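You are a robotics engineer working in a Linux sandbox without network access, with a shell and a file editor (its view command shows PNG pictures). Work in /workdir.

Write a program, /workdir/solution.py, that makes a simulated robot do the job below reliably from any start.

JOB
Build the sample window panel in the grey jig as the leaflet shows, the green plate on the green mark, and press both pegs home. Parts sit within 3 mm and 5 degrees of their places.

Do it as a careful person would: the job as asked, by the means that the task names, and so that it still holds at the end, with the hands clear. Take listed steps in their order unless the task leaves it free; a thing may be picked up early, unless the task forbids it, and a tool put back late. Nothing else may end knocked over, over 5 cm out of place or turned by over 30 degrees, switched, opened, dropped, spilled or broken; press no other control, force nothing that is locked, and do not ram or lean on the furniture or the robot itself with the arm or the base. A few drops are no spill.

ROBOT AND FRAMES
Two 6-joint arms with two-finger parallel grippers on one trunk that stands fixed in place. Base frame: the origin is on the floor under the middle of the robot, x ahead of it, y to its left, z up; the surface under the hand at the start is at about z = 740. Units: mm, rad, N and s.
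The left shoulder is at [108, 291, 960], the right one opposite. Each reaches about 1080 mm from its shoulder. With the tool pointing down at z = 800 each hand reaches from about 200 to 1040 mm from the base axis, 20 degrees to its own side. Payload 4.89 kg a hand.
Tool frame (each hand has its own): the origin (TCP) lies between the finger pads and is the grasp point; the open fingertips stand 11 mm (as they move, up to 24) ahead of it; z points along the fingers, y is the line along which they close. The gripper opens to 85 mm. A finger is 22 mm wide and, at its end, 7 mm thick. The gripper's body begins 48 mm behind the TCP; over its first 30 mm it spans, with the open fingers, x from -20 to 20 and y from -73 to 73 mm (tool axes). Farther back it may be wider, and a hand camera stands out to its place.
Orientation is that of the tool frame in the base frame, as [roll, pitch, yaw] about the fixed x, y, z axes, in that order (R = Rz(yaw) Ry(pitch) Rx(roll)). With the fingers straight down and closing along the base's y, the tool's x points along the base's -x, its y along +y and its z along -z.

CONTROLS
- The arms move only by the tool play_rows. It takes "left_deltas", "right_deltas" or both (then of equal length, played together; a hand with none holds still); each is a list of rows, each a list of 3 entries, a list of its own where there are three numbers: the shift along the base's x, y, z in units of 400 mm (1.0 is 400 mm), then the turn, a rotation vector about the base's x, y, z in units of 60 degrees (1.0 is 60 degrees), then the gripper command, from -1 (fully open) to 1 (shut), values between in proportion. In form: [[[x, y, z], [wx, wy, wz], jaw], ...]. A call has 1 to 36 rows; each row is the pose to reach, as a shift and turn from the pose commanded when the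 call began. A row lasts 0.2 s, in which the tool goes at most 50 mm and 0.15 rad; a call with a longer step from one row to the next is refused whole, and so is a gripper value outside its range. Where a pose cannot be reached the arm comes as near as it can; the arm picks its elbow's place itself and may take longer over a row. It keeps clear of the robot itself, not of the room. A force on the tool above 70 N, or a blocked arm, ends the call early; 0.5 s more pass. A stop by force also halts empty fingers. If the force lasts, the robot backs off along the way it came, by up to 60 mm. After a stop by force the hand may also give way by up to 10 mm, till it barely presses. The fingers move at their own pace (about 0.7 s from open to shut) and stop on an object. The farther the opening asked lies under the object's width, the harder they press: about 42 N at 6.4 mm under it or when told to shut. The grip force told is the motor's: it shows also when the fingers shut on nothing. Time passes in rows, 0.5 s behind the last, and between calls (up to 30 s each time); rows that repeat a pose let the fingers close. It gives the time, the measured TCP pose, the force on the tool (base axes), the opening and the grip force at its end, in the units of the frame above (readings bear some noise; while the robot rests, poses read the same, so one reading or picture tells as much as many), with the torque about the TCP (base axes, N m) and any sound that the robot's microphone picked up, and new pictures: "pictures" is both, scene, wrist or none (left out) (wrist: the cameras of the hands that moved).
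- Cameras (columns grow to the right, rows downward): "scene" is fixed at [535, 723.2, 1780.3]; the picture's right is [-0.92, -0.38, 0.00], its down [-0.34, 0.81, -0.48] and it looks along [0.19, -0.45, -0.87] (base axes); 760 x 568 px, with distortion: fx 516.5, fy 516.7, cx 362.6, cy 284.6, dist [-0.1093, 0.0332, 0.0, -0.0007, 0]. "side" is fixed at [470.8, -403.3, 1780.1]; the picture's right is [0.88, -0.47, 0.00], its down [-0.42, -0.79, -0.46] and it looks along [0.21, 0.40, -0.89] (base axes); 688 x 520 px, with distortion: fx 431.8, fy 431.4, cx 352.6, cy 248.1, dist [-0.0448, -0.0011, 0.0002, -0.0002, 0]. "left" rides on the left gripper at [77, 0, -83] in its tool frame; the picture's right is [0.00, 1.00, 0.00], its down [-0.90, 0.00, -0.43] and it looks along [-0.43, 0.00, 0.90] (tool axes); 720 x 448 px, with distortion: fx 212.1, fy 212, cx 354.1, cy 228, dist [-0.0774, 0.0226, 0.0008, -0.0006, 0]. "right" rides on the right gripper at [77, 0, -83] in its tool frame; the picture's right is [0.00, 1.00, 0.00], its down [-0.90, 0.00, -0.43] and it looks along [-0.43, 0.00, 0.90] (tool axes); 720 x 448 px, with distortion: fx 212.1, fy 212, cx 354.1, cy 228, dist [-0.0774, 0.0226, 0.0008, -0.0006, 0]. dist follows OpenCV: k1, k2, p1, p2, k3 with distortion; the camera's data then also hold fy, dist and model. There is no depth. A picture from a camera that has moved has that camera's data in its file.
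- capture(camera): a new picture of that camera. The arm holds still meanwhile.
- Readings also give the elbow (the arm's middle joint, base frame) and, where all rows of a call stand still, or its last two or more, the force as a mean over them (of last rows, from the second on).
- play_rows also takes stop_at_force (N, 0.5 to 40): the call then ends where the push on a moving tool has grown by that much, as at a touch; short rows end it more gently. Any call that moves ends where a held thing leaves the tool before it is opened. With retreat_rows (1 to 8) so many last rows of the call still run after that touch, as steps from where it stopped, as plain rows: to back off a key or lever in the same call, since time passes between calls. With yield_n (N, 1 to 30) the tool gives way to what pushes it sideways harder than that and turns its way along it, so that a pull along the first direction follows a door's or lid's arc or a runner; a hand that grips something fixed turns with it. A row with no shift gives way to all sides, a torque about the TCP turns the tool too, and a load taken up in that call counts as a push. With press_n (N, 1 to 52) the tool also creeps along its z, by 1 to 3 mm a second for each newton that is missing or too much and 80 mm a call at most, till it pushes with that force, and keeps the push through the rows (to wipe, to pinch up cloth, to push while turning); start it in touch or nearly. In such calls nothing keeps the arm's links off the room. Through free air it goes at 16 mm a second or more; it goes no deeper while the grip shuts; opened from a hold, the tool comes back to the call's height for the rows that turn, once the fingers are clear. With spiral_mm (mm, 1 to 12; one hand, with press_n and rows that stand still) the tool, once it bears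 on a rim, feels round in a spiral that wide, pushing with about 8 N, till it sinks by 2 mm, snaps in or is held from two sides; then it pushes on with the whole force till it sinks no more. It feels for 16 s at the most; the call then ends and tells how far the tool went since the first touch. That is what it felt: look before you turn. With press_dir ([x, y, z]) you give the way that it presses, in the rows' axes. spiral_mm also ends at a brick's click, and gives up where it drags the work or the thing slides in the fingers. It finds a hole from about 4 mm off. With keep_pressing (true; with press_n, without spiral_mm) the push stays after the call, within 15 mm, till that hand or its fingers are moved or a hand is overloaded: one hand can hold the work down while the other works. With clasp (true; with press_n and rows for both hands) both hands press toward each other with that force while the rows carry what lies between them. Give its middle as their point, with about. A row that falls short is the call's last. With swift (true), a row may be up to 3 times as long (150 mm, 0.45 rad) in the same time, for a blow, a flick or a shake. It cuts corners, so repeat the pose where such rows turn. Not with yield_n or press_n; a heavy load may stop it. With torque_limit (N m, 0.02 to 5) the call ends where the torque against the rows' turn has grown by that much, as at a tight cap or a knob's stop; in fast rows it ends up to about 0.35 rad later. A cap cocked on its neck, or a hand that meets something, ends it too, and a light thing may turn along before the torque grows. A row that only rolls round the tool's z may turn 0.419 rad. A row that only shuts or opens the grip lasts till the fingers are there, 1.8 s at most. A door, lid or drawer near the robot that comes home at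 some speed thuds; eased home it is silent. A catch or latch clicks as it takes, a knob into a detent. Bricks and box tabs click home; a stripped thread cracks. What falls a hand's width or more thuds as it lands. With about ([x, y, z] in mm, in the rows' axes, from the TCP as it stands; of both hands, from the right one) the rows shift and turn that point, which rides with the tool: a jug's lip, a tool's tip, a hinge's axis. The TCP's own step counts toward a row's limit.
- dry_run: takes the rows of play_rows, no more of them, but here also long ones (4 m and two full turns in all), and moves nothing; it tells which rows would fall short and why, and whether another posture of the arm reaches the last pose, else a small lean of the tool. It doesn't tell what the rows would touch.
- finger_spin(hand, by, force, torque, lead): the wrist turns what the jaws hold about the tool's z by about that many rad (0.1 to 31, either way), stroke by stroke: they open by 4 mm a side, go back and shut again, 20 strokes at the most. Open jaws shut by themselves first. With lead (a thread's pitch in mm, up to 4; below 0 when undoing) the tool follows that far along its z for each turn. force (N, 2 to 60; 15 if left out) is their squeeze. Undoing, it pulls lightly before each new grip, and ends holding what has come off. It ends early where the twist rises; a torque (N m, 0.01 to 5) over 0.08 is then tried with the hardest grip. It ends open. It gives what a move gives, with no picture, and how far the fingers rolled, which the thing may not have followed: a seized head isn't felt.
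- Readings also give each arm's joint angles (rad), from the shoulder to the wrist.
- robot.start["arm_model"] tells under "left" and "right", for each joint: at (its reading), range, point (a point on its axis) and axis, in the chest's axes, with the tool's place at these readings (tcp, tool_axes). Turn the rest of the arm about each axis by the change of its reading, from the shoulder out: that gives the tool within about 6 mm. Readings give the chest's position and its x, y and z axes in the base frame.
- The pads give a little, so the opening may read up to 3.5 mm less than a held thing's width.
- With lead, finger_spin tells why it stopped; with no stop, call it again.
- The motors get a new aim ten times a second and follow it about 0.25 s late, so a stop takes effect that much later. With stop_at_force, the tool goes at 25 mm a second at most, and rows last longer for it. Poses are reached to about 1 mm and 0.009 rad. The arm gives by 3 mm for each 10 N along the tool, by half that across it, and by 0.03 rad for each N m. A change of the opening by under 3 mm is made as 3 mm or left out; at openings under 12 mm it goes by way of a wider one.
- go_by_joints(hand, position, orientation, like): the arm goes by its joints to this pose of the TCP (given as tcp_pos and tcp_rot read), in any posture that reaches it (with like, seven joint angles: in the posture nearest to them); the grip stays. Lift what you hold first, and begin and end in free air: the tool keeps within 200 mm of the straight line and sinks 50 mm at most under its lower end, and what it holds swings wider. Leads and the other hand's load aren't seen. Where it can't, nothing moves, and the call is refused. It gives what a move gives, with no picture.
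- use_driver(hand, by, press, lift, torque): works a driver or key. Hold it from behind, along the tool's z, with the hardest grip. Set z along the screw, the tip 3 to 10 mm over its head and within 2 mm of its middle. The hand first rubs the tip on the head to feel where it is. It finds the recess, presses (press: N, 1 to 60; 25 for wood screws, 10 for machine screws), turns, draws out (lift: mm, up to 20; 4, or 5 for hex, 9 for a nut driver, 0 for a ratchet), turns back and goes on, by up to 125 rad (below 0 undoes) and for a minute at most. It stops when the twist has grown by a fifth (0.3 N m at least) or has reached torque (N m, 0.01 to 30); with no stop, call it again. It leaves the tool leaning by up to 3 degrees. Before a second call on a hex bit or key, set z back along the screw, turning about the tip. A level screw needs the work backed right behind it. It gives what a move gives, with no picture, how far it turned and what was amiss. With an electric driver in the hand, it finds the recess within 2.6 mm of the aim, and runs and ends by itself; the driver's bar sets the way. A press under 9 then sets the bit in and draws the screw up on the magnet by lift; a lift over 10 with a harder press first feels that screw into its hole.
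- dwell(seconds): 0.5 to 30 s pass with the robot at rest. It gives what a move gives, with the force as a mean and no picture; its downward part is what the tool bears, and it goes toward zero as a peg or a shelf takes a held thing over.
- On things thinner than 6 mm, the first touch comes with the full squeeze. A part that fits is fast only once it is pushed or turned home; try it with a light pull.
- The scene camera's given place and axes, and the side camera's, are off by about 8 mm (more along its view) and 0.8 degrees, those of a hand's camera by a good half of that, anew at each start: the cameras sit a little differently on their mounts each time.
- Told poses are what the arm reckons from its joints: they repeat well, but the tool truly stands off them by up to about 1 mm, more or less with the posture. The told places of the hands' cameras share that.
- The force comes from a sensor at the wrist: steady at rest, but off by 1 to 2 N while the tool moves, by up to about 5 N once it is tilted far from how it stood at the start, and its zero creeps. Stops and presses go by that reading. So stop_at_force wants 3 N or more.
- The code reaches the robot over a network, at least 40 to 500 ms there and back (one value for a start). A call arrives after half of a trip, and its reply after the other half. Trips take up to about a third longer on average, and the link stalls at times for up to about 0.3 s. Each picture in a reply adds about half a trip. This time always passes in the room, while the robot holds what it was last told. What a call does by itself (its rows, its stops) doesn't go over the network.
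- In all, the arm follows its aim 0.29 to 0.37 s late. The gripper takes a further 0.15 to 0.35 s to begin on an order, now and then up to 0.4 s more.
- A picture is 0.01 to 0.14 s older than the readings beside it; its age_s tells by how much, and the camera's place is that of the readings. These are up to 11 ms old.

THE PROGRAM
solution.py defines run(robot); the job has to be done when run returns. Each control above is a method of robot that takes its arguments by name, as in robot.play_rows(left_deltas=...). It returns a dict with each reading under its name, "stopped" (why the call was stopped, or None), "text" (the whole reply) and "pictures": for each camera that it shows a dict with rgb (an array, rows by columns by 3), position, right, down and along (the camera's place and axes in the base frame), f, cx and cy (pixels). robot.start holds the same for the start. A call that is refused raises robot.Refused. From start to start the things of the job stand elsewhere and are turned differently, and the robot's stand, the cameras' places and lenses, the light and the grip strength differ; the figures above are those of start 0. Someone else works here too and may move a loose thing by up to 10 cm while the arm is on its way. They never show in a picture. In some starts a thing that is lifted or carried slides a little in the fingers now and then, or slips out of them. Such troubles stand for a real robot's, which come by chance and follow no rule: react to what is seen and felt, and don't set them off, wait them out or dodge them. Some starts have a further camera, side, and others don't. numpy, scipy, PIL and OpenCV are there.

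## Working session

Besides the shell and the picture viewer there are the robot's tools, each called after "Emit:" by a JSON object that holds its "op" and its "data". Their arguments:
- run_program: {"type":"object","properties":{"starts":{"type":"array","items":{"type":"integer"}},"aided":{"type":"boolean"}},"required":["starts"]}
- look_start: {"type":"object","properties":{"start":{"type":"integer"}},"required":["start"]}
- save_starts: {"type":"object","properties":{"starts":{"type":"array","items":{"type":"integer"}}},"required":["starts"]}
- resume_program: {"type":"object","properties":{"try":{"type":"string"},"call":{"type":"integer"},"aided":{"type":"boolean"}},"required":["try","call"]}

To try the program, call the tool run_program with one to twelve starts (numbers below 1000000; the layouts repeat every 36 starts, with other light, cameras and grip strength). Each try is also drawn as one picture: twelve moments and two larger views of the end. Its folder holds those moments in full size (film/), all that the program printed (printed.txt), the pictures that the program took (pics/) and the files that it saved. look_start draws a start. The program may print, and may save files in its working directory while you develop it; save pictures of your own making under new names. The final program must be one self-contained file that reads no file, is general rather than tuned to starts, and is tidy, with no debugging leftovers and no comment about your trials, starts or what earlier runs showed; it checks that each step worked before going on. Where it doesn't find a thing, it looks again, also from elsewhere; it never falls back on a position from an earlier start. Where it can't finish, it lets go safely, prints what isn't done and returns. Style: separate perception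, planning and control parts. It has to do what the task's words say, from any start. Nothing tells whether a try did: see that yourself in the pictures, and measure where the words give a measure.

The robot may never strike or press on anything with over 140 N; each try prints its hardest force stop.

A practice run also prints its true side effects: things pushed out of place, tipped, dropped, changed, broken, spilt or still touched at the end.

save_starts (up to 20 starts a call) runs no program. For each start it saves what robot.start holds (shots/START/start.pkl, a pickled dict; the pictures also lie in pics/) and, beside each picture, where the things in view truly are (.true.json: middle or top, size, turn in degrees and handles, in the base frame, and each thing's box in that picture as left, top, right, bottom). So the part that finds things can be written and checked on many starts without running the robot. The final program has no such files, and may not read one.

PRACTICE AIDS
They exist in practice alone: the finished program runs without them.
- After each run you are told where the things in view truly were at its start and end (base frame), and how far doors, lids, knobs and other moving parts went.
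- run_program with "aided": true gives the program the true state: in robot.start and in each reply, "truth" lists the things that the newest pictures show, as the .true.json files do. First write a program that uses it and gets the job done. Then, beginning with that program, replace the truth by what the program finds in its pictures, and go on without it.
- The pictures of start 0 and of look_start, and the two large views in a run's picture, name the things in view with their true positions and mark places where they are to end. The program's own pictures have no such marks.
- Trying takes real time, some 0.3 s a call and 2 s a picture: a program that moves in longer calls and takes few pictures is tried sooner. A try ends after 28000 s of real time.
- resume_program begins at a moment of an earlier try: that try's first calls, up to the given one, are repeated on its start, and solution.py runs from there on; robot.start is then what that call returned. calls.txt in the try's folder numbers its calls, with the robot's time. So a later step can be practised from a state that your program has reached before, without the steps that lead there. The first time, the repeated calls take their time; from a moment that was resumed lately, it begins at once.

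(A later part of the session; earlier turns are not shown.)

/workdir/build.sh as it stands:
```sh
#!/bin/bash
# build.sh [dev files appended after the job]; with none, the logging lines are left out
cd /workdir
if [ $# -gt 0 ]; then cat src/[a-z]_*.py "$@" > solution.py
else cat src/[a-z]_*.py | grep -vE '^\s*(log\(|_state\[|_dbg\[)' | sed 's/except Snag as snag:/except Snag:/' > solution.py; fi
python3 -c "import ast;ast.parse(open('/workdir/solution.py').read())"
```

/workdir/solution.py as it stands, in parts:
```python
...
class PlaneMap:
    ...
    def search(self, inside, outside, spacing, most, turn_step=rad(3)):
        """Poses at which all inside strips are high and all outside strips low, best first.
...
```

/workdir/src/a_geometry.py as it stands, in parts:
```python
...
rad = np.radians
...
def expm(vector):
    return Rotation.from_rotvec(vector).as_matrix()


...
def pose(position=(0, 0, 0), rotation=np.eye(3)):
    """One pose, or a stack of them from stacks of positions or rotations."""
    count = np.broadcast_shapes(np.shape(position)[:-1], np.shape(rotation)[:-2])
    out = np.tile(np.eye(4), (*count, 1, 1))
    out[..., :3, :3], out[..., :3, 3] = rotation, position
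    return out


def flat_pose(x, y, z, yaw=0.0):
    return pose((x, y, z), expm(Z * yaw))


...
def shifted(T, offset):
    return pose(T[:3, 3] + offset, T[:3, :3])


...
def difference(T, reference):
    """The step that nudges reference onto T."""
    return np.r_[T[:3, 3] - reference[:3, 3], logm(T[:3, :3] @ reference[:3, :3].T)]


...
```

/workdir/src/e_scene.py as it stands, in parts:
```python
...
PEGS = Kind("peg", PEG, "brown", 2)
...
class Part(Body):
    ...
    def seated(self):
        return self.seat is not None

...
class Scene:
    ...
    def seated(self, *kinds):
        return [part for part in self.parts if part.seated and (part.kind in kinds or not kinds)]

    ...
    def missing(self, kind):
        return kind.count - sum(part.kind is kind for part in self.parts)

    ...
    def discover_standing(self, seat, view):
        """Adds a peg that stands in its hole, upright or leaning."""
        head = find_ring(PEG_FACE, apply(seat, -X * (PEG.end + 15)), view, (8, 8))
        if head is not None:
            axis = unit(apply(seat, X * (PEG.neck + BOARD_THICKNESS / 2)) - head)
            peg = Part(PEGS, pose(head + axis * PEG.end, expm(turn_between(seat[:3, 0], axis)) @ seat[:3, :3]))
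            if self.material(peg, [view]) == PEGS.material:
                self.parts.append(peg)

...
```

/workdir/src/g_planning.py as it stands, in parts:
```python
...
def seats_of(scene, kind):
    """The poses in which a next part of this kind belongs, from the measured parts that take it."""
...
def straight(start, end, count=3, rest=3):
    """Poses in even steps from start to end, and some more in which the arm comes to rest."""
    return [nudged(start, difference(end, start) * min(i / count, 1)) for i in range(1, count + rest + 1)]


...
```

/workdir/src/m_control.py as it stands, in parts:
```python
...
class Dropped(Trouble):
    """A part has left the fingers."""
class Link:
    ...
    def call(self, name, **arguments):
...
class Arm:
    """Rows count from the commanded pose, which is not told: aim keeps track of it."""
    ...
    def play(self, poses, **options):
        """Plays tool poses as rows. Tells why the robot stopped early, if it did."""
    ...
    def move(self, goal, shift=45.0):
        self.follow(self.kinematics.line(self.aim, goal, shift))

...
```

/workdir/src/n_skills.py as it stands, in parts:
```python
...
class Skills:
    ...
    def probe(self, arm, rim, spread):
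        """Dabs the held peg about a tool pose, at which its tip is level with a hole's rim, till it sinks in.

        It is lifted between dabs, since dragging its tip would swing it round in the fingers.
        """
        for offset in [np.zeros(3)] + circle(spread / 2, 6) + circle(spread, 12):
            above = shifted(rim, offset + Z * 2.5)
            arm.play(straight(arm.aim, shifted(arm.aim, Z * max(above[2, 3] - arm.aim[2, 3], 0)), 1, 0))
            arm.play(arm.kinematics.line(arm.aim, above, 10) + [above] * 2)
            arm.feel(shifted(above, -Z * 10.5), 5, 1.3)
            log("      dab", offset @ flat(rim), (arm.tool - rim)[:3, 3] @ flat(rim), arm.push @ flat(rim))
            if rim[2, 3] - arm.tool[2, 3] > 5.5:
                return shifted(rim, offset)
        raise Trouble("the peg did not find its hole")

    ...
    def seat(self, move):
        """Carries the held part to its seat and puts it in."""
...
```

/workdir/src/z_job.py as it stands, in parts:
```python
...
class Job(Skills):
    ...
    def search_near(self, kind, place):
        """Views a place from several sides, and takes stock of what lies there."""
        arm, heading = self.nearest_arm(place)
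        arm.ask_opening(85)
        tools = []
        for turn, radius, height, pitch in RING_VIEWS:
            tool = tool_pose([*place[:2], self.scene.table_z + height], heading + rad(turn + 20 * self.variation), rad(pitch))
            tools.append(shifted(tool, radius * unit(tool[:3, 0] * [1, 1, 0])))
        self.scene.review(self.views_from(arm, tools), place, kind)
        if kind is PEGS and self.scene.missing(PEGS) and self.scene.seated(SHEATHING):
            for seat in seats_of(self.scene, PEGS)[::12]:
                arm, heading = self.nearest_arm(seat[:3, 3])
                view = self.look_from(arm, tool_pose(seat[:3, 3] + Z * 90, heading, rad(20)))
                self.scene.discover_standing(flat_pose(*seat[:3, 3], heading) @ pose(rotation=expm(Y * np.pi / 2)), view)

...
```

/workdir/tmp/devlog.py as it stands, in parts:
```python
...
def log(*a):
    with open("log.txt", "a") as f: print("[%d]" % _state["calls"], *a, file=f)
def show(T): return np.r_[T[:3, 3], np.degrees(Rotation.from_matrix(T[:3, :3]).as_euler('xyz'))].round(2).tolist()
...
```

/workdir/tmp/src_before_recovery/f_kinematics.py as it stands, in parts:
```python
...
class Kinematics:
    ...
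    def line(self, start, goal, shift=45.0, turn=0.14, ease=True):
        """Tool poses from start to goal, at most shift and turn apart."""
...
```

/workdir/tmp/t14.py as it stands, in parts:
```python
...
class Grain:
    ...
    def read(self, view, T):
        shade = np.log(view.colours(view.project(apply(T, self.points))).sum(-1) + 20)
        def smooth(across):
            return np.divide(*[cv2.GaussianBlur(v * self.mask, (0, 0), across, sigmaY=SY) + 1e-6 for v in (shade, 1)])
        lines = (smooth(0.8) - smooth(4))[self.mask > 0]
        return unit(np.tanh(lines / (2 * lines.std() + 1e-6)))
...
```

```bash
cd /workdir; python3 - <<'E'
def sub(p, old, new):
    s=open(p).read(); assert s.count(old)==1,(p,old,s.count(old)); open(p,'w').write(s.replace(old,new))
sub('src/z_job.py','''seats_of(self.scene, PEGS)[::12]:''','''seats_of(self.scene, PEGS)[3::12]:''')
sub('src/z_job.py','''self.scene.discover_standing(flat_pose(*seat[:3, 3], heading) @ pose(rotation=expm(Y * np.pi / 2)), view)''','''self.scene.discover_standing(seat, view)''')
sub('src/e_scene.py','''        if head is not None:
            axis''','''        if head is not None and self.missing(PEGS):
            axis''')
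sub('src/n_skills.py','''            arm.play(straight(arm.aim, shifted(arm.aim, Z * max(above[2, 3] - arm.aim[2, 3], 0)), 1, 0))
            arm.play(arm.kinematics.line(arm.aim, above, 10) + [above] * 2)
''','''            lifted = shifted(arm.aim, Z * max(above[2, 3] - arm.aim[2, 3], 0))
            arm.play([lifted] * 2 + arm.kinematics.line(lifted, above, 10) + [above])
''')
E
cat > tmp/drops.py <<'E'


# ---- drop harness ----
_DROP = dict(rng=None, when=None, count={}, chance=_CHANCE)
_pick = Skills.pick
def _harness_pick(self, move):
    if _DROP["rng"] is None: _DROP["rng"] = np.random.default_rng(int(np.asarray(self.link.robot.start["pictures"]["scene"]["rgb"]).sum()) + _SEED)
    rng, kind = _DROP["rng"], move.part.kind
    key = (kind.name, len(self.scene.seated(kind))); _DROP["when"] = None
    if key not in _DROP["count"]:
        _DROP["count"][key] = 1
        if rng.random() < _DROP["chance"].get(kind.name[:4], 0): _DROP["when"] = int(rng.choice([0, 1, 2], p=[0.2, 0.65, 0.15]))
    _DROP["calls"] = 0
    _pick(self, move)
Skills.pick = _harness_pick
_arm_follow = Arm.follow
def _harness_follow(self, poses):
    if self.held and _DROP["when"] is not None:
        _DROP["calls"] += 1
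        if _DROP["calls"] > _DROP["when"]:
            _DROP["when"] = None; k = int(_DROP["rng"].integers(1 if len(poses) > 1 else 0, len(poses)))
            if k > 30: self.play(poses[:k - 6]); poses = poses[k - 6:]; k = 6
            poses = (poses + [poses[-1]] * 3)[:k + 3]; jaw = float(np.clip(1 - 2 * (self.opening + 9) / 85, -1, 1))
            rows = [[(s[:3] / 400).tolist(), (s[3:] / rad(60)).tolist(), 1.0 if i < k else jaw] for i, s in enumerate(difference(T, self.aim) for T in poses)]
            self.link.call("play_rows", **{f"{self.side}_deltas": rows}); self.aim = self.tool
            lost, self.held = self.held, None; lost.T = self.tool @ self.hold; self.jaw = jaw
            log("HARNESS DROP", _DROP["calls"], k, show(lost.T))
            raise Dropped(f"the {lost.kind.name} has been dropped")
    _arm_follow(self, poses)
Arm.follow = _harness_follow
E
cat > tmp/cfg.py <<'E'

_SEED = 0
_CHANCE = {"sole": 0.35, "head": 0.35, "stud": 0.35, "trim": 0.35, "insu": 0.35, "boar": 0.5, "peg": 0.5}
E
cat > tmp/sum.sh <<'E'
#!/bin/bash
# sum.sh RUN START... : short summary of logs
r=$1; shift
for s in "$@"; do echo "== $s"; grep -E "\] move|TROUBLE|SNAG|STOP|CHANGED|NONE|Error|peg height|fallen|found|HARNESS" /workdir/runs/${r}_start$s/log.txt | grep -vE "refit board|move .* [LR] c0.0|has been dropped" | sed 's/off(part axes)//; s/  */ /g; s/time_s.*//; s/\(\.[0-9]\)[0-9]/\1/g; s/,//g' | cut -c1-125; done
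E
./build.sh tmp/devlog.py tmp/cfg.py tmp/drops.py; cd tmp; time python3 t8.py planonly 2>&1 | cut -c1-170 | head -40
```

```text
0 1s trim L c1.3 (s0 p8 r0 d28) | insu R* c0.0 | peg L c0.1 (s-7 p52 r-0 d11) | peg L c4.0 (s-9 p32 r0 d15)
1 0s 
2 0s stud L c4.0 (s0 p24 r0 d28) | trim R c4.0 (s18 p-16 r0 d28) | insu R c1.3 (s18 p0 r0 d11)
3 0s peg L c4.0 (s-9 p32 r0 d15)
4 0s peg L c0.1 (s-7 p52 r-0 d11)
5 0s sole L c2.6 (s18 p-8 r0 d28) | trim R c1.3 (s18 p0 r0 d28) | insu R c1.3 (s-18 p0 r0 d11)
6 0s trim L c1.3 (s18 p0 r0 d28) | peg L* c2.0 (s1 p10 r-10 d17)
7 0s head L* c3.2 (s0 p0 r-8 d28) | peg L c0.1 (s-7 p52 r-0 d11)
8 0s trim R c2.5 (s0 p0 r0 d16) | peg L* c0.0 | peg R c1.5 (s-8 p45 r-0 d12)
9 1s sole L c5.3 (s18 p-24 r0 d28) | stud R c2.5 (s0 p0 r0 d16) | trim L c1.0 (s0 p0 r0 d28) | peg L c4.1 (s-9 p32 r-0 d15) | FAIL peg
10 1s trim R c5.3 (s18 p-24 r0 d28) | insu R* c0.0 | peg L c1.4 (s-8 p45 r0 d12) | peg L* c2.0 (s1 p10 r-10 d17)
11 1s sole L* c8.8 (s0 p0 r-22 d28) | trim R c4.0 (s0 p-24 r0 d28) | trim L* c3.2 (s0 p0 r-8 d28) | peg L* c0.0 | peg R c2.9 (s-8 p38 r-0 d14)
12 0s trim R c1.3 (s0 p8 r0 d28) | peg L* c1.0 (s-16 p-2 r0 d18) | peg R c1.5 (s-8 p45 r-0 d12)
13 0s insu R c1.3 (s-18 p0 r0 d11) | peg L c1.4 (s-8 p45 r0 d12)
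14 0s trim L* c3.2 (s0 p0 r-8 d28) | insu R* c0.0 | peg L* c0.0 | peg L c2.9 (s-8 p38 r-0 d14)
15 0s stud L* c4.5 (s-18 p0 r-8 d28) | trim R c2.7 (s0 p-16 r0 d28) | insu R c1.3 (s-18 p0 r0 d11) | peg L c4.0 (s-9 p32 r0 d15)
16 0s trim L c1.0 (s0 p0 r0 d28) | peg L c2.8 (s-8 p38 r0 d14)
17 0s peg L* c1.1 (s-16 p-2 r-0 d18) | peg R c1.5 (s-8 p45 r-0 d12)
18 1s trim L c2.7 (s0 p16 r0 d28) | trim R* c10.3 (s18 p-35 r7 d28) | insu R* c0.0 | peg L* c0.0 | peg R c1.5 (s-8 p45 r-0 d12)
19 1s trim R c8.7 (s36 p-16 r0 d16) | insu R* c0.0 | peg L* c0.0
20 0s trim R c1.3 (s18 p0 r0 d28) | insu R c1.3 (s-18 p0 r0 d11) | peg L c1.4 (s-8 p45 r0 d12) | peg L* c1.0 (s-16 p-2 r0 d18) | peg R c1.5 (s-8 p45 r-0 d12)
21 1s trim L c1.3 (s-18 p0 r0 d28) | trim R* c6.5 (s0 p-20 r8 d28) | peg L* c0.0 | FAIL peg
22 0s trim L c7.8 (s-18 p24 r0 d16) | insu R* c0.0 | peg L c1.3 (s-7 p58 r-0 d10) | peg L* c2.0 (s1 p10 r-10 d17)
23 0s stud L* c3.2 (s0 p0 r-8 d28) | trim L c1.0 (s0 p0 r0 d28) | trim L c2.6 (s-18 p8 r0 d28) | insu R* c0.0 | peg L* c0.0 | peg L c2.9 (s-8 p38 r-0 d14)
24 0s trim R c1.3 (s18 p0 r0 d28) | insu R c1.3 (s-18 p0 r0 d11)
25 0s trim L c4.0 (s0 p24 r0 d28) | insu R c2.6 (s-18 p8 r0 d11) | peg L* c4.0 (s0 p9 r-10 d13)
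26 0s insu R c1.3 (s-18 p0 r0 d11)
27 0s peg L c0.1 (s-7 p52 r-0 d11) | peg L c0.1 (s-7 p52 r-0 d11)
28 0s head L c2.6 (s18 p-8 r0 d28) | trim L c1.3 (s0 p8 r0 d28) | trim L* c5.7 (s0 p34 r0 d28) | insu R c1.3 (s-18 p0 r0 d11) | peg L* c3.8 (s-21 p-35 r0 d13)
29 0s trim R c9.1 (s36 p-24 r0 d16) | insu R c2.6 (s18 p-8 r0 d11) | peg L* c2.0 (s1 p10 r-10 d17)
30 0s sole L c1.0 (s0 p0 r0 d28) | trim L c4.0 (s18 p16 r0 d28) | insu R c1.3 (s0 p8 r0 d11)
31 0s stud L c2.3 (s0 p-8 r0 d28) | peg L* c0.0 | peg R c1.5 (s-8 p45 r-0 d12)
32 2s trim L* c6.7 (s0 p0 r-8 d16) | insu R* c0.0 | peg L* c0.0 | peg L c1.5 (s-8 p45 r-0 d12) | peg L* c2.9 (s-20 p-25 r0 d15)
33 1s head L c2.7 (s0 p16 r0 d28) | stud L c2.6 (s18 p-8 r0 d28) | trim R* c4.5 (s-18 p0 r-8 d28) | trim L* c8.8 (s0 p0 r-22 d28)
34 0s trim L c1.3 (s0 p-8 r0 d28) | trim R c1.3 (s0 p-8 r0 d28) | insu R c1.3 (s-18 p0 r0 d11) | peg L* c2.0 (s-18 p-14 r0 d16)
35 0s trim R* c7.3 (s-18 p0 r-15 d28) | insu R c1.3 (s-18 p0 r0 d11) | peg L* c1.0 (s-16 p-2 r0 d18) | peg R c1.5 (s-8 p45 r-0 d12)
real	0m15.259s
user	0m15.252s
sys	0m0.126s
```

```bash
cd /workdir; cat > tmp/lint.py <<'E'
import ast,builtins,sys,re
src=open('/workdir/solution.py').read(); t=ast.parse(src)
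defined=set(dir(builtins)); used={}
attrs=set(); attr_used={}
for n in ast.walk(t):
    if isinstance(n,(ast.FunctionDef,ast.ClassDef)): defined.add(n.name); attrs.add(n.name)
    if isinstance(n,ast.arg): defined.add(n.arg)
    if isinstance(n,ast.alias): defined.add((n.asname or n.name).split('.')[0])
    if isinstance(n,ast.ExceptHandler) and n.name: defined.add(n.name)
    if isinstance(n,ast.Name):
        if isinstance(n.ctx,ast.Load): used.setdefault(n.id,n.lineno)
        else: defined.add(n.id)
    if isinstance(n,ast.Attribute):
        if isinstance(n.ctx,ast.Store): attrs.add(n.attr)
        else:
            used.setdefault('.'+n.attr,n.lineno)
            if re.search(r'(^|\.)(self|scene|arm|part|peg|move|grasp|view|kinematics)$',ast.unparse(n.value)): attr_used.setdefault(n.attr,n.lineno)
print('undefined',{k:v for k,v in used.items() if k[0]!='.' and k not in defined})
print('unknown attrs',{k:v for k,v in attr_used.items() if k not in attrs})
tops=[n.name for n in ast.walk(t) if isinstance(n,(ast.FunctionDef,ast.ClassDef))]+[x.id for n in t.body if isinstance(n,ast.Assign) for g in n.targets for x in ast.walk(g) if isinstance(x,ast.Name)]
print('unused',[n for n in tops if n not in used and '.'+n not in used and not n.startswith('__')])
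print('long lines',sum(len(l)>130 for l in src.splitlines()),'lines',len(src.splitlines()))
E
./build.sh; python3 tmp/lint.py; cat > tmp/cfg.py <<'E'

_SEED = 0
_CHANCE = {"sole": 0.2, "head": 0.2, "stud": 0.2, "trim": 0.2, "insu": 0.2, "boar": 0.3, "peg": 0.3}
E
./build.sh tmp/devlog.py tmp/cfg.py tmp/drops.py; python3 tmp/lint.py | head -2; sed -n '/^def run/,$p' tmp/devlog.py
```

```text
undefined {}
unknown attrs {'arm': 1692, 'goal': 1697, 'final': 1910, 'face': 1253, 'width': 1278, 'grasp': 1665, 'SIDEWAYS': 566, 'cost': 1248, '_replace': 1928, 'GRAIN_STEPS': 576, 'start': 1928}
unused ['run', 'BAY_AT']
long lines 4 lines 2134
undefined {}
unknown attrs {'arm': 1698, 'goal': 1704, 'final': 1931, 'face': 1258, 'width': 1283, 'grasp': 1670, 'cost': 2174, 'SIDEWAYS': 566, '_replace': 1949, 'GRAIN_STEPS': 576, 'start': 1949}
def run(robot):
    import traceback
    try: _run(robot)
    except Exception as e: log(traceback.format_exc()); print("CRASH", repr(e)[:80])
_dbg = []
def flat(T): return expm(Z * yaw_of(T))
```

Emit:
{"op": "run_program", "data": {"starts": [1,2,6,7,9,10,11,13,14,15,16,17]}}

```text
start 1: the program ran to its end; ended at 1352 s after 610 calls; force stops 0; side effects: none; picture: runs/022_start1/film.png
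truly, at the start (base frame, mm): sole plate middle [625.0, 500.0, 771.0], turned 179.0 degrees; head plate middle [601.0, 571.0, 771.0], turned 174.0 degrees; wall stud middle [547.0, 356.0, 771.0], turned 180.0 degrees; window trimmer middle [889.0, 428.0, 771.0], turned 86.0 degrees; insulation block middle [467.0, -416.0, 770.0], turned -115.0 degrees; wall stud middle [642.0, 432.0, 771.0], turned -177.0 degrees; window trimmer middle [832.0, 10.0, 771.0], turned -103.0 degrees; insulation block middle [645.0, -436.0, 770.0], turned -89.0 degrees; sheathing board middle [675.0, -220.0, 776.0], turned 0.0 degrees; oak peg middle [889.0, 606.0, 749.0], turned 46.0 degrees; oak peg middle [618.0, 676.0, 749.0], turned 35.0 degrees
truly, at the end (base frame, mm): sole plate middle [630.0, 271.0, 789.0], turned 180.0 degrees; head plate middle [631.0, -52.0, 789.0], turned 0.0 degrees; wall stud middle [549.0, 109.0, 789.0], turned -90.0 degrees; window trimmer middle [630.0, 34.0, 789.0], turned 0.0 degrees; insulation block middle [630.0, 228.0, 788.0], turned -89.0 degrees; wall stud middle [712.0, 109.0, 789.0], turned 90.0 degrees; window trimmer middle [630.0, 183.0, 789.0], turned 180.0 degrees; insulation block middle [632.0, -9.0, 788.0], turned -90.0 degrees; sheathing board middle [675.0, -220.0, 776.0], turned 0.0 degrees; oak peg middle [889.0, 606.0, 749.0], turned 46.0 degrees; oak peg middle [618.0, 676.0, 749.0], turned 35.0 degrees
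Stopped: the stud is not home
Not in place: 1 x stud, 1 x board, 2 x peg

start 2: the program ran to its end; ended at 788 s after 383 calls; force stops 0; side effects: none; picture: runs/022_start2/film.png
truly, at the start (base frame, mm): sole plate middle [742.0, 447.0, 771.0], turned 176.0 degrees; head plate middle [750.0, 519.0, 771.0], turned 177.0 degrees; wall stud middle [1003.0, 462.0, 771.0], turned 71.0 degrees; window trimmer middle [920.0, 144.0, 771.0], turned -93.0 degrees; insulation block middle [697.0, -488.0, 770.0], turned 5.0 degrees; wall stud middle [739.0, 346.0, 771.0], turned 10.0 degrees; window trimmer middle [919.0, -37.0, 771.0], turned -91.0 degrees; insulation block middle [948.0, -471.0, 770.0], turned 118.0 degrees; sheathing board middle [775.0, -270.0, 776.0], turned 0.0 degrees; oak peg middle [665.0, 575.0, 749.0], turned 38.0 degrees; oak peg middle [772.0, 619.0, 749.0], turned -163.0 degrees
truly, at the end (base frame, mm): sole plate middle [730.0, 221.0, 789.0], turned 180.0 degrees; head plate middle [730.0, -102.0, 789.0], turned 0.0 degrees; wall stud middle [1003.0, 463.0, 771.0], turned 71.0 degrees; window trimmer middle [920.0, 144.0, 771.0], turned -93.0 degrees; insulation block middle [697.0, -488.0, 770.0], turned 5.0 degrees; wall stud middle [649.0, 60.0, 789.0], turned -90.0 degrees; window trimmer middle [919.0, -37.0, 771.0], turned -91.0 degrees; insulation block middle [948.0, -471.0, 770.0], turned 118.0 degrees; sheathing board middle [775.0, -270.0, 776.0], turned 0.0 degrees; oak peg middle [665.0, 575.0, 749.0], turned 38.0 degrees; oak peg middle [772.0, 619.0, 749.0], turned -163.0 degrees
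Stopped: the sole plate is not home
Not in place: 1 x sole plate, 1 x stud, 2 x trimmer, 2 x insulation block, 1 x board, 2 x peg

start 6: the program ran to its end; ended at 952 s after 403 calls; force stops 0; side effects: none; picture: runs/022_start6/film.png
truly, at the start (base frame, mm): sole plate middle [563.0, 415.0, 771.0], turned -175.0 degrees; head plate middle [549.0, 559.0, 771.0], turned 31.0 degrees; wall stud middle [633.0, 257.0, 771.0], turned 2.0 degrees; window trimmer middle [843.0, 215.0, 771.0], turned -106.0 degrees; insulation block middle [440.0, -528.0, 770.0], turned -39.0 degrees; wall stud middle [619.0, 337.0, 771.0], turned -1.0 degrees; window trimmer middle [820.0, -87.0, 771.0], turned -65.0 degrees; insulation block middle [806.0, -494.0, 770.0], turned 77.0 degrees; sheathing board middle [675.0, -320.0, 776.0], turned 0.0 degrees; oak peg middle [942.0, 370.0, 749.0], turned -173.0 degrees; oak peg middle [838.0, 516.0, 749.0], turned 95.0 degrees; leaflet middle [994.0, 10.0, 923.0], turned -90.0 degrees
truly, at the end (base frame, mm): sole plate middle [630.0, 171.0, 789.0], turned 180.0 degrees; head plate middle [630.0, -152.0, 789.0], turned 0.0 degrees; wall stud middle [549.0, 9.0, 789.0], turned -90.0 degrees; window trimmer middle [843.0, 215.0, 771.0], turned -106.0 degrees; insulation block middle [440.0, -528.0, 770.0], turned -39.0 degrees; wall stud middle [711.0, 9.0, 789.0], turned 90.0 degrees; window trimmer middle [820.0, -87.0, 771.0], turned -65.0 degrees; insulation block middle [806.0, -494.0, 770.0], turned 77.0 degrees; sheathing board middle [675.0, -320.0, 776.0], turned 0.0 degrees; oak peg middle [942.0, 370.0, 749.0], turned -173.0 degrees; oak peg middle [838.0, 516.0, 749.0], turned 95.0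 degrees
Stopped: the stud is not home
Not in place: 1 x stud, 2 x trimmer, 2 x insulation block, 1 x board, 2 x peg

start 7: the program ran to its end; ended at 828 s after 376 calls; force stops 0; side effects: none; picture: runs/022_start7/film.png
truly, at the start (base frame, mm): sole plate middle [666.0, 446.0, 771.0], turned -154.0 degrees; head plate middle [997.0, 376.0, 771.0], turned 75.0 degrees; wall stud middle [705.0, 260.0, 771.0], turned -1.0 degrees; window trimmer middle [882.0, 63.0, 771.0], turned 74.0 degrees; insulation block middle [636.0, -491.0, 770.0], turned -110.0 degrees; wall stud middle [707.0, 579.0, 771.0], turned -172.0 degrees; window trimmer middle [874.0, -128.0, 771.0], turned -114.0 degrees; insulation block middle [798.0, -529.0, 770.0], turned -157.0 degrees; sheathing board middle [725.0, -320.0, 776.0], turned 0.0 degrees; oak peg middle [683.0, 320.0, 749.0], turned -29.0 degrees; oak peg middle [888.0, 283.0, 749.0], turned 164.0 degrees
truly, at the end (base frame, mm): sole plate middle [680.0, 170.0, 789.0], turned 180.0 degrees; head plate middle [445.0, -112.0, 771.0], turned -60.0 degrees; wall stud middle [705.0, 259.0, 771.0], turned -1.0 degrees; window trimmer middle [882.0, 63.0, 771.0], turned 74.0 degrees; insulation block middle [636.0, -491.0, 770.0], turned -110.0 degrees; wall stud middle [707.0, 579.0, 771.0], turned -172.0 degrees; window trimmer middle [874.0, -128.0, 771.0], turned -114.0 degrees; insulation block middle [798.0, -529.0, 770.0], turned -157.0 degrees; sheathing board middle [725.0, -320.0, 776.0], turned 0.0 degrees; oak peg middle [683.0, 320.0, 749.0], turned -29.0 degrees; oak peg middle [888.0, 283.0, 749.0], turned 164.0 degrees
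Stopped: the sole plate is not home
Not in place: 1 x sole plate, 1 x head plate, 2 x stud, 2 x trimmer, 2 x insulation block, 1 x board, 2 x peg

start 9: the program ran to its end; ended at 1214 s after 555 calls; force stops 0; side effects: none; picture: runs/022_start9/film.png
truly, at the start (base frame, mm): sole plate middle [1027.0, 392.0, 771.0], turned 119.0 degrees; head plate middle [607.0, 332.0, 771.0], turned -179.0 degrees; wall stud middle [666.0, 194.0, 771.0], turned -175.0 degrees; window trimmer middle [890.0, 72.0, 771.0], turned -78.0 degrees; insulation block middle [816.0, -629.0, 770.0], turned -100.0 degrees; wall stud middle [663.0, 274.0, 771.0], turned 0.0 degrees; window trimmer middle [865.0, -159.0, 771.0], turned -88.0 degrees; insulation block middle [658.0, -551.0, 770.0], turned -113.0 degrees; sheathing board middle [725.0, -370.0, 776.0], turned 0.0 degrees; oak peg middle [893.0, 269.0, 749.0], turned 17.0 degrees; oak peg middle [821.0, 360.0, 749.0], turned 110.0 degrees
truly, at the end (base frame, mm): sole plate middle [679.0, 121.0, 789.0], turned 180.0 degrees; head plate middle [679.0, -202.0, 789.0], turned 0.0 degrees; wall stud middle [761.0, -41.0, 789.0], turned 90.0 degrees; window trimmer middle [680.0, 34.0, 789.0], turned 180.0 degrees; insulation block middle [679.0, 77.0, 788.0], turned 90.0 degrees; wall stud middle [598.0, -40.0, 789.0], turned -90.0 degrees; window trimmer middle [679.0, -115.0, 789.0], turned 0.0 degrees; insulation block middle [680.0, -159.0, 788.0], turned -90.0 degrees; sheathing board middle [725.0, -370.0, 776.0], turned 0.0 degrees; oak peg middle [893.0, 269.0, 749.0], turned 17.0 degrees; oak peg middle [821.0, 360.0, 749.0], turned 110.0 degrees
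Stopped: the stud is not home
Not in place: 1 x stud, 1 x board, 2 x peg

start 10: the program ran to its end; ended at 702 s after 371 calls; force stops 0; side effects: none; picture: runs/022_start10/film.png
truly, at the start (base frame, mm): sole plate middle [645.0, 558.0, 771.0], turned -179.0 degrees; head plate middle [669.0, 653.0, 771.0], turned -173.0 degrees; wall stud middle [726.0, 401.0, 771.0], turned 174.0 degrees; window trimmer middle [928.0, 244.0, 771.0], turned -105.0 degrees; insulation block middle [586.0, -344.0, 770.0], turned 118.0 degrees; wall stud middle [755.0, 480.0, 771.0], turned 1.0 degrees; window trimmer middle [932.0, 45.0, 771.0], turned -104.0 degrees; insulation block middle [793.0, -323.0, 770.0], turned 82.0 degrees; sheathing board middle [775.0, -170.0, 776.0], turned 0.0 degrees; oak peg middle [956.0, 416.0, 749.0], turned 5.0 degrees; oak peg middle [886.0, 668.0, 749.0], turned -122.0 degrees
truly, at the end (base frame, mm): sole plate middle [730.0, 321.0, 789.0], turned 180.0 degrees; head plate middle [730.0, -2.0, 789.0], turned 0.0 degrees; wall stud middle [726.0, 401.0, 771.0], turned 173.0 degrees; window trimmer middle [928.0, 244.0, 771.0], turned -105.0 degrees; insulation block middle [586.0, -344.0, 770.0], turned 118.0 degrees; wall stud middle [649.0, 159.0, 789.0], turned -90.0 degrees; window trimmer middle [932.0, 45.0, 771.0], turned -104.0 degrees; insulation block middle [793.0, -323.0, 770.0], turned 82.0 degrees; sheathing board middle [775.0, -170.0, 776.0], turned 0.0 degrees; oak peg middle [956.0, 416.0, 749.0], turned 5.0 degrees; oak peg middle [886.0, 668.0, 749.0], turned -122.0 degrees
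Stopped: the stud is not home
Not in place: 2 x stud, 2 x trimmer, 2 x insulation block, 1 x board, 2 x peg

start 11: the program ran to its end; ended at 1538 s after 625 calls; force stops 0; side effects: none; picture: runs/022_start11/film.png
truly, at the start (base frame, mm): sole plate middle [1046.0, 456.0, 771.0], turned 73.0 degrees; head plate middle [659.0, 505.0, 771.0], turned 0.0 degrees; wall stud middle [838.0, 259.0, 771.0], turned 11.0 degrees; window trimmer middle [925.0, 91.0, 771.0], turned -104.0 degrees; insulation block middle [517.0, -385.0, 770.0], turned -134.0 degrees; wall stud middle [713.0, 351.0, 771.0], turned -3.0 degrees; window trimmer middle [937.0, -127.0, 771.0], turned -85.0 degrees; insulation block middle [727.0, -518.0, 770.0], turned 19.0 degrees; sheathing board middle [775.0, -320.0, 776.0], turned 0.0 degrees; oak peg middle [923.0, 579.0, 749.0], turned 16.0 degrees; oak peg middle [766.0, 437.0, 749.0], turned 70.0 degrees
truly, at the end (base frame, mm): sole plate middle [729.0, 170.0, 789.0], turned 180.0 degrees; head plate middle [729.0, -152.0, 789.0], turned 0.0 degrees; wall stud middle [811.0, 9.0, 789.0], turned 90.0 degrees; window trimmer middle [730.0, 84.0, 789.0], turned 180.0 degrees; insulation block middle [728.0, -108.0, 788.0], turned -90.0 degrees; wall stud middle [648.0, 9.0, 789.0], turned -90.0 degrees; window trimmer middle [730.0, -66.0, 789.0], turned 0.0 degrees; insulation block middle [730.0, 127.0, 788.0], turned 90.0 degrees; sheathing board middle [775.0, -320.0, 776.0], turned 0.0 degrees; oak peg middle [923.0, 579.0, 749.0], turned 16.0 degrees; oak peg middle [766.0, 437.0, 749.0], turned 70.0 degrees
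Stopped: the stud is not home
Not in place: 1 x stud, 1 x board, 2 x peg

start 13: the program ran to its end; ended at 915 s after 420 calls; force stops 0; side effects: none; picture: runs/022_start13/film.png
truly, at the start (base frame, mm): sole plate middle [636.0, 386.0, 771.0], turned 179.0 degrees; head plate middle [614.0, 523.0, 771.0], turned 27.0 degrees; wall stud middle [627.0, 213.0, 771.0], turned 1.0 degrees; window trimmer middle [825.0, 55.0, 771.0], turned -96.0 degrees; insulation block middle [397.0, -550.0, 770.0], turned 152.0 degrees; wall stud middle [615.0, 287.0, 771.0], turned -2.0 degrees; window trimmer middle [827.0, -124.0, 771.0], turned -62.0 degrees; insulation block middle [917.0, -499.0, 770.0], turned 2.0 degrees; sheathing board middle [675.0, -370.0, 776.0], turned 0.0 degrees; oak peg middle [958.0, 369.0, 749.0], turned -35.0 degrees; oak peg middle [937.0, 437.0, 749.0], turned -78.0 degrees
truly, at the end (base frame, mm): sole plate middle [631.0, 121.0, 789.0], turned 180.0 degrees; head plate middle [631.0, -202.0, 789.0], turned 0.0 degrees; wall stud middle [712.0, -40.0, 789.0], turned 90.0 degrees; window trimmer middle [825.0, 55.0, 771.0], turned -96.0 degrees; insulation block middle [397.0, -550.0, 770.0], turned 152.0 degrees; wall stud middle [549.0, -40.0, 789.0], turned -90.0 degrees; window trimmer middle [395.0, 200.0, 771.0], turned 60.0 degrees; insulation block middle [917.0, -499.0, 770.0], turned 2.0 degrees; sheathing board middle [675.0, -370.0, 776.0], turned 0.0 degrees; oak peg middle [958.0, 369.0, 749.0], turned -35.0 degrees; oak peg middle [937.0, 437.0, 749.0], turned -78.0 degrees
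Stopped: the stud is not home
Not in place: 1 x stud, 2 x trimmer, 2 x insulation block, 1 x board, 2 x peg

start 14: the program ran to its end; ended at 652 s after 247 calls; force stops 0; side effects: none; picture: runs/022_start14/film.png
truly, at the start (base frame, mm): sole plate middle [673.0, 545.0, 771.0], turned 177.0 degrees; head plate middle [562.0, 657.0, 771.0], turned 177.0 degrees; wall stud middle [707.0, 421.0, 771.0], turned 0.0 degrees; window trimmer middle [989.0, 552.0, 771.0], turned -87.0 degrees; insulation block middle [731.0, -357.0, 770.0], turned 92.0 degrees; wall stud middle [680.0, 485.0, 771.0], turned 0.0 degrees; window trimmer middle [861.0, 26.0, 771.0], turned 101.0 degrees; insulation block middle [875.0, -367.0, 770.0], turned 80.0 degrees; sheathing board middle [725.0, -170.0, 776.0], turned 0.0 degrees; oak peg middle [727.0, 711.0, 749.0], turned -2.0 degrees; oak peg middle [890.0, 712.0, 749.0], turned 86.0 degrees
truly, at the end (base frame, mm): sole plate middle [598.0, 584.0, 771.0], turned 178.0 degrees; head plate middle [444.0, 160.0, 860.0], turned -118.0 degrees; wall stud middle [707.0, 421.0, 771.0], turned 0.0 degrees; window trimmer middle [989.0, 552.0, 771.0], turned -87.0 degrees; insulation block middle [731.0, -357.0, 770.0], turned 92.0 degrees; wall stud middle [680.0, 485.0, 771.0], turned 0.0 degrees; window trimmer middle [861.0, 26.0, 771.0], turned 101.0 degrees; insulation block middle [875.0, -367.0, 770.0], turned 80.0 degrees; sheathing board middle [725.0, -170.0, 776.0], turned 0.0 degrees; oak peg middle [727.0, 711.0, 749.0], turned -2.0 degrees; oak peg middle [890.0, 712.0, 749.0], turned 86.0 degrees
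Stopped: the right arm has no free way
Not in place: 1 x sole plate, 1 x head plate, 2 x stud, 2 x trimmer, 2 x insulation block, 1 x board, 2 x peg

start 15: the program ran to its end; ended at 1043 s after 531 calls; force stops 0; side effects: none; picture: runs/022_start15/film.png
truly, at the start (base frame, mm): sole plate middle [705.0, 452.0, 771.0], turned 178.0 degrees; head plate middle [656.0, 564.0, 771.0], turned 8.0 degrees; wall stud middle [691.0, 303.0, 771.0], turned 179.0 degrees; window trimmer middle [912.0, 170.0, 771.0], turned -95.0 degrees; insulation block middle [605.0, -464.0, 770.0], turned -143.0 degrees; wall stud middle [1004.0, 463.0, 771.0], turned 85.0 degrees; window trimmer middle [904.0, -1.0, 771.0], turned -100.0 degrees; insulation block middle [848.0, -490.0, 770.0], turned -45.0 degrees; sheathing board middle [775.0, -270.0, 776.0], turned 0.0 degrees; oak peg middle [705.0, 376.0, 749.0], turned 145.0 degrees; oak peg middle [874.0, 616.0, 749.0], turned -50.0 degrees
truly, at the end (base frame, mm): 
Stopped: the stud is not home
Not in place: 1 x stud, 1 x trimmer, 2 x insulation block, 1 x board, 2 x peg

start 16: the program ran to its end; ended at 1153 s after 504 calls; force stops 0; side effects: none; picture: runs/022_start16/film.png
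truly, at the start (base frame, mm): sole plate middle [601.0, 587.0, 771.0], turned 166.0 degrees; head plate middle [640.0, 464.0, 771.0], turned 178.0 degrees; wall stud middle [627.0, 252.0, 771.0], turned -179.0 degrees; window trimmer middle [841.0, 80.0, 771.0], turned -88.0 degrees; insulation block middle [569.0, -546.0, 770.0], turned -177.0 degrees; wall stud middle [780.0, 325.0, 771.0], turned 0.0 degrees; window trimmer middle [832.0, -114.0, 771.0], turned -105.0 degrees; insulation block middle [799.0, -567.0, 770.0], turned -64.0 degrees; sheathing board middle [675.0, -320.0, 776.0], turned 0.0 degrees; oak peg middle [777.0, 520.0, 749.0], turned -128.0 degrees; oak peg middle [926.0, 407.0, 749.0], turned 69.0 degrees
truly, at the end (base frame, mm): sole plate middle [631.0, 171.0, 789.0], turned -180.0 degrees; head plate middle [630.0, -151.0, 789.0], turned 0.0 degrees; wall stud middle [712.0, 10.0, 789.0], turned 90.0 degrees; window trimmer middle [631.0, 85.0, 789.0], turned -180.0 degrees; insulation block middle [629.0, -109.0, 788.0], turned -90.0 degrees; wall stud middle [549.0, 10.0, 789.0], turned -90.0 degrees; window trimmer middle [630.0, -65.0, 789.0], turned -180.0 degrees; insulation block middle [736.0, -515.0, 770.0], turned -65.0 degrees; sheathing board middle [675.0, -320.0, 776.0], turned 0.0 degrees; oak peg middle [777.0, 520.0, 749.0], turned -128.0 degrees; oak peg middle [926.0, 407.0, 749.0], turned 69.0 degrees
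Stopped: the stud is not home
Not in place: 1 x stud, 1 x insulation block, 1 x board, 2 x peg

start 17: the program ran to its end; ended at 654 s after 333 calls; force stops 0; side effects: none; picture: runs/022_start17/film.png
truly, at the start (base frame, mm): sole plate middle [625.0, 450.0, 771.0], turned 179.0 degrees; head plate middle [625.0, 520.0, 771.0], turned -179.0 degrees; wall stud middle [633.0, 306.0, 771.0], turned -5.0 degrees; window trimmer middle [917.0, 380.0, 771.0], turned -10.0 degrees; insulation block middle [544.0, -470.0, 770.0], turned -49.0 degrees; wall stud middle [655.0, 380.0, 771.0], turned 1.0 degrees; window trimmer middle [828.0, 71.0, 771.0], turned 107.0 degrees; insulation block middle [778.0, -476.0, 770.0], turned 30.0 degrees; sheathing board middle [675.0, -270.0, 776.0], turned 0.0 degrees; oak peg middle [958.0, 448.0, 749.0], turned -19.0 degrees; oak peg middle [670.0, 597.0, 749.0], turned 126.0 degrees
truly, at the end (base frame, mm): sole plate middle [631.0, 221.0, 789.0], turned 180.0 degrees; head plate middle [631.0, -102.0, 789.0], turned 0.0 degrees; wall stud middle [633.0, 306.0, 771.0], turned -5.0 degrees; window trimmer middle [917.0, 380.0, 771.0], turned -10.0 degrees; insulation block middle [544.0, -470.0, 770.0], turned -49.0 degrees; wall stud middle [394.0, 180.0, 771.0], turned -90.0 degrees; window trimmer middle [828.0, 71.0, 771.0], turned 107.0 degrees; insulation block middle [778.0, -476.0, 770.0], turned 30.0 degrees; sheathing board middle [675.0, -270.0, 776.0], turned 0.0 degrees; oak peg middle [958.0, 448.0, 749.0], turned -19.0 degrees; oak peg middle [670.0, 597.0, 749.0], turned 126.0 degrees
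Stopped: the sole plate is not home
Not in place: 1 x sole plate, 2 x stud, 2 x trimmer, 2 x insulation block, 1 x board, 2 x peg
```

```bash
cd /workdir; for s in 1 2 6 7 17; do echo == $s; grep -B3 -m1 "not home" runs/022_start$s/log.txt | cut -c1-170; done; for s in 1 2 6 7 9 10 11 13 14 15 16 17; do tmp/sum.sh 022 $s | awk '/not home/{if(n++)exit} {print}' | grep -v "not home" | head -32; done
```

```text
== 1
[347]     refit_seated stud True [0.99] [-0.  -2.6 -2.6] [0.6 3.5 2.7]
[348]     refit_seated stud True [0.99] [ 0.4 -0.1 -0.5] [ 0.1  0.9 -1.1]
[348]    seated at [83.68, -0.08, 27.91, 0.04, 0.01, 90.03] [ 2.4 -0.3 -3.6  2.7 -0.3 -3.6]
[348] TROUBLE the stud is not home
== 2
[215]     refit_seated sole plate True [0.93] [-0.1 -1.1 -0.4] [ 1.5 -3.6  7. ]
[216]     refit_seated sole plate True [0.96] [-0.  -0.2 -0.1] [ 1.  -2.6  2.3]
[216]    seated at [-1.23, 164.38, 28.61, 0.29, -0.68, -179.26] [-0.9  4.8 -4.  -0.8  2.3 -1.8]
[216] TROUBLE the sole plate is not home
== 6
[165]     refit_seated stud True [0.96] [ 0.1 -2.1 -3. ] [1.2 2.8 2.3]
[166]     refit_seated stud True [0.95] [ 0.2 -0.3 -0. ] [ 0.3 -3.   1.8]
[166]    seated at [-82.89, -1.78, 28.09, 0.08, -0.2, -89.87] [-2.3 -0.9 -3.8 -1.9 -0.9 -3. ]
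[166] TROUBLE the stud is not home
== 7
[113]     refit_seated sole plate True [0.88] [ 2.6 -2.5 -2. ] [ 3.3 -2.5 10.3]
[114]     refit_seated sole plate True [0.86] [ 0.3 -0.6 -1.1] [ 1.6 -0.9  0.9]
[114]    seated at [-2.5, 164.16, 28.13, 0.28, -0.53, -179.4] [-2.2  4.3 -4.3 -2.2  2.3 -2.5]
[114] TROUBLE the sole plate is not home
== 17
[129]     refit_seated sole plate True [0.91] [-0.8 -3.6 -3. ] [ 3.4 -9.2  6.1]
[130]     refit_seated sole plate True [0.88] [ 0.5 -0.7 -0.8] [ 1.8 -1.6  1.2]
[130]    seated at [-0.51, 164.54, 28.53, 0.29, -0.57, -179.57] [-0.2  4.4 -3.9 -0.2  3.  -2. ]
[130] TROUBLE the sole plate is not home
== 1
[69] TROUBLE the head plate is not where it was
[82] found head plate [538.3 522.6 770.4 0.0 0.0 177.3]
[297] watch 1.8 1.8 [ 0.6 -0.1 -1.7 6.4] [ 0.6 -0.1 -1.7 6.4] CHANGED
[336] watch 1.8 1.8 [ 0. 0. -1.8 8.1] [ 0. 0. -1.8 8.1] CHANGED
== 2
[43] HARNESS DROP 1 1 [742.5 447.4 847.5 -0.0 -0.1 176.4]
[56] found sole plate [744.5 451.8 771.7 0.0 0.0 176.9]
[71] watch 1.9 1.9 [-1.7 0.5 0. -1.1] [ -1.7 0.5 -0.4 -14.6] CHANGED
[128] HARNESS DROP 2 13 [648.9 59.0 874.1 0.2 0.2 -90.1]
[141] fallen stud 0.9 [646.7 76.4 823.2 0.1 13.3 -96.7]
[141] found stud [646.7 76.4 823.2 0.1 13.3 -96.7]
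[144] move stud L* c0.0 (s0 p0 r0 d28) [646.2 76.2 822.8 -0.9 13.0 -96.6]
[194] move stud L c5.3 (s-18 p24 r0 d28) [1004.0 462.7 771.7 0.0 0.0 71.1]
[200] HARNESS DROP 1 1 [1004.1 462.5 846.4 -0.0 0.0 71.2]
[213] found stud [1003.8 463.5 771.7 0.0 0.0 70.8]
== 6
[124] watch 1.8 1.8 [ 1.8 -0.3 0.4 0.7] [ 1.8 -0.2 -0.4 -4.5] CHANGED
[147] HARNESS DROP 3 2 [705.5 8.4 869.2 -14.0 1.8 89.7]
[160] found stud [710.8 10.5 789.1 0.0 0.0 89.8]
== 7
[66] move head plate L* c3.2 (s0 p0 r-8 d28) [995.9 374.6 771.8 0.0 0.0 75.1]
[72] HARNESS DROP 2 7 [653.9 296.8 886.5 -3.4 -0.5 65.5]
[84] fallen head plate 0.8 [568.0 386.8 758.5 91.1 0.0 52.1]
[84] found head plate [568.0 386.8 758.5 91.1 0.0 52.1]
[87] move head plate R* c5.7 (s0 p34 r-90 d31) [566.3 385.3 760.2 90.5 0.3 52.0]
[100] move head plate L* c5.7 (s0 p34 r0 d28) [444.7 10.1 860.5 -4.5 89.5 -64.1]
== 9
[67] move sole plate L c6.6 (s36 p-24 r0 d28) [1028.2 391.8 771.1 0.0 0.0 119.0]
[75] watch 1.6 1.6 [-1.1 2. 2.9 2.8] [-1.1 2. 2.9 2.8] CHANGED
[105] watch 1.7 1.7 [ 2. 0.6 -3.7 3.6] [ 1.9 1.9 -0.7 19.5] CHANGED
[136] move stud R c2.5 (s0 p0 r0 d16) [666.5 194.7 771.1 0.0 0.0 -175.6]
[144] watch 1.9 1.9 [ 1.8 -0. 0.4 2.1] [ 1.8 -0. 0.1 -1.3] CHANGED
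== 10
[137] STOP stopped in row 5 (left hand): the held thing left the tool; the commanded pose is now the measured one
[137] TROUBLE the stud has slipped out of the fingers
[150] found stud [725.2 402.5 771.7 0.0 0.0 172.8]
== 11
[66] move sole plate L* c8.8 (s0 p0 r-22 d28) [1046.2 456.2 770.7 0.0 0.0 73.3]
[71] HARNESS DROP 1 4 [1049.0 454.4 852.6 -21.9 0.1 73.3]
[84] fallen sole plate 0.9 [992.7 468.6 757.9 -87.6 -0.1 -108.3]
[84] found sole plate [992.8 468.6 757.9 -92.4 0.1 71.6]
[86] move sole plate L* c5.7 (s0 p34 r90 d32) [991.7 467.4 759.0 -91.9 0.2 71.4]
[97] TROUBLE the right arm has no free way
[109] fallen sole plate 0.0 [727.9 -152.5 785.0 22.2 0.6 0.0]
[109] fallen sole plate 0.0 [727.9 -152.5 785.0 22.2 0.6 0.0]
[125] TROUBLE a sole plate was not found
[138] fallen sole plate 0.8 [482.1 149.6 757.6 -89.5 -0.0 -94.1]
[138] found sole plate [482.1 149.6 757.6 -89.5 -0.0 -94.1]
[141] move sole plate L* c5.7 (s0 p34 r90 d32) [481.7 153.0 759.8 -89.8 0.1 -94.1]
[154] move sole plate R* c5.7 (s0 p34 r0 d28) [495.9 11.1 859.0 -16.2 89.7 -76.6]
[192] watch 1.6 1.6 [ 1. 0.2 0.1 12.4] [ 1. 0.2 0.1 12.4] CHANGED
[208] watch 2.0 2.0 [ 1.5 0.3 -0. -11.9] [1.5 0.4 0.2 8.4] CHANGED
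[249] watch 1.7 1.7 [-1. 0.1 -0.3 26. ] [-1. 0.5 -0.3 11.3] CHANGED
[271] watch 1.9 1.9 [ 0.3 -0.3 0.8 -11. ] [ 0.3 -0.2 -0.2 -11.9] CHANGED
[285] move trimmer R c4.0 (s0 p24 r0 d28) [937.2 -126.2 770.7 0.0 0.0 94.8]
[323] move trimmer L* c3.2 (s0 p0 r-8 d28) [925.1 91.4 770.7 0.0 0.0 75.8]
[379] watch 1.8 1.8 [ -0.5 1.6 2.6 -13.8] [ -0.5 1.6 2.6 -13.8] CHANGED
[404] watch 1.5 1.6 [-0.3 -0.1 -0.5 27.2] [-0.3 -0.1 -0.5 27.2] CHANGED
[442] watch 1.6 1.6 [ 1.5 -0.2 1.1 -9.6] [ 1.5 -0.2 1.1 -9.6] CHANGED
[444] watch 1.6 1.6 [ 0.8 0.3 0.2 -11.4] [ 0.8 0.3 0.2 -11.4] CHANGED
== 13
[184] HARNESS DROP 2 7 [639.0 -114.9 874.6 -0.1 -0.1 177.7]
[197] fallen trimmer 0.6 [666.2 -115.6 835.2 31.0 -41.9 -14.3]
[197] found trimmer [661.2 -114.3 830.6 31.1 -41.8 -14.3]
[201] move trimmer L* c0.0 (s0 p0 r0 d28) [661.9 -114.0 829.5 31.3 -41.9 -14.7]
== 14
[39] TROUBLE the sole plate is not where it was
[52] found sole plate [596.7 585.4 771.9 0.0 0.0 178.3]
[65] HARNESS DROP 2 19 [668.7 57.3 873.1 0.3 -0.1 15.5]
[78] fallen head plate 0.8 [642.8 138.9 776.8 -88.4 0.1 27.0]
[78] found head plate [642.8 138.9 776.8 -88.4 0.1 27.0]
[80] move head plate L* c5.7 (s0 p34 r90 d32) [640.1 137.6 778.0 -88.7 0.0 26.8]
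[91] TROUBLE the right arm has no free way
[104] TROUBLE the right arm has no free way
[117] TROUBLE the right arm has no free way
[130] TROUBLE the right arm has no free way
[143] TROUBLE the right arm has no free way
[156] TROUBLE the right arm has no free way
[169] TROUBLE the right arm has no free way
[182] TROUBLE the right arm has no free way
[195] TROUBLE the right arm has no free way
[208] TROUBLE the right arm has no free way
[221] TROUBLE the right arm has no free way
[234] TROUBLE the right arm has no free way
[247] TROUBLE the right arm has no free way
== 15
[46] HARNESS DROP 3 4 [730.8 225.2 820.3 14.0 2.6 -179.6]
[59] found sole plate [729.1 217.7 791.6 -6.0 -0.2 -179.9]
[61] move sole plate L* c0.0 (s0 p0 r0 d28) [729.5 217.9 791.5 -6.3 0.0 -179.9]
[98] watch 1.8 1.8 [ -0.2 -0. 0.5 -12.9] [ -0.2 -0.1 0.1 -17.8] CHANGED
[126] watch 1.8 1.8 [-0.4 0. 0.8 12.5] [-0.4 0. 0.8 12.5] CHANGED
[170] move stud L* c4.5 (s-18 p0 r-8 d28) [1003.0 462.6 771.3 0.0 0.0 84.6]
[259] move trimmer R c2.7 (s0 p16 r0 d28) [903.3 -1.0 771.3 0.0 0.0 79.5]
[265] HARNESS DROP 1 2 [903.5 -1.2 856.3 0.0 -0.0 79.6]
[278] fallen trimmer 0.9 [936.7 -14.9 759.1 -91.9 0.1 96.3]
[278] found trimmer [936.7 -14.9 759.1 -91.9 0.1 96.3]
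[287] move trimmer L* c11.5 (s0 p-35 r82 d32) [935.6 -13.7 762.3 -92.8 0.3 96.3]
[300] move trimmer R* c5.7 (s0 p-34 r0 d28) [489.1 63.2 809.8 -152.5 -89.5 130.7]
== 16
[48] watch 1.8 1.8 [ 0.1 1. 2.6 -3.8] [ 0.1 1.1 2.6 -12.6] CHANGED
[78] watch 1.9 1.9 [ 1. -0.5 3.5 -1.6] [ 1. -0.5 3.8 8.1] CHANGED
[144] watch 1.9 1.9 [-2. -1. 0.8 0.8] [-2. -1.2 0. 11.1] CHANGED
[211] move trimmer L c1.0 (s0 p0 r0 d28) [840.5 80.0 771.8 0.0 0.0 92.1]
[256] watch 1.9 1.9 [ 2.4 -1.7 -0.3 -4.5] [ 2.4 -1.7 -0. -8.4] CHANGED
[290] TROUBLE the insulation block is not where it was
[303] found insulation block [735.2 -515.6 770.8 0.0 0.0 25.1]
== 17
[101] HARNESS DROP 2 14 [547.3 59.4 874.8 0.2 0.2 -89.8]
[114] fallen stud 0.9 [538.0 81.3 823.9 -0.1 13.6 -90.1]
[114] found stud [538.0 81.3 823.9 -0.1 13.6 -90.1]
[117] move stud L* c0.0 (s0 p0 r0 d28) [537.5 81.0 823.5 -1.0 13.3 -90.0]
```

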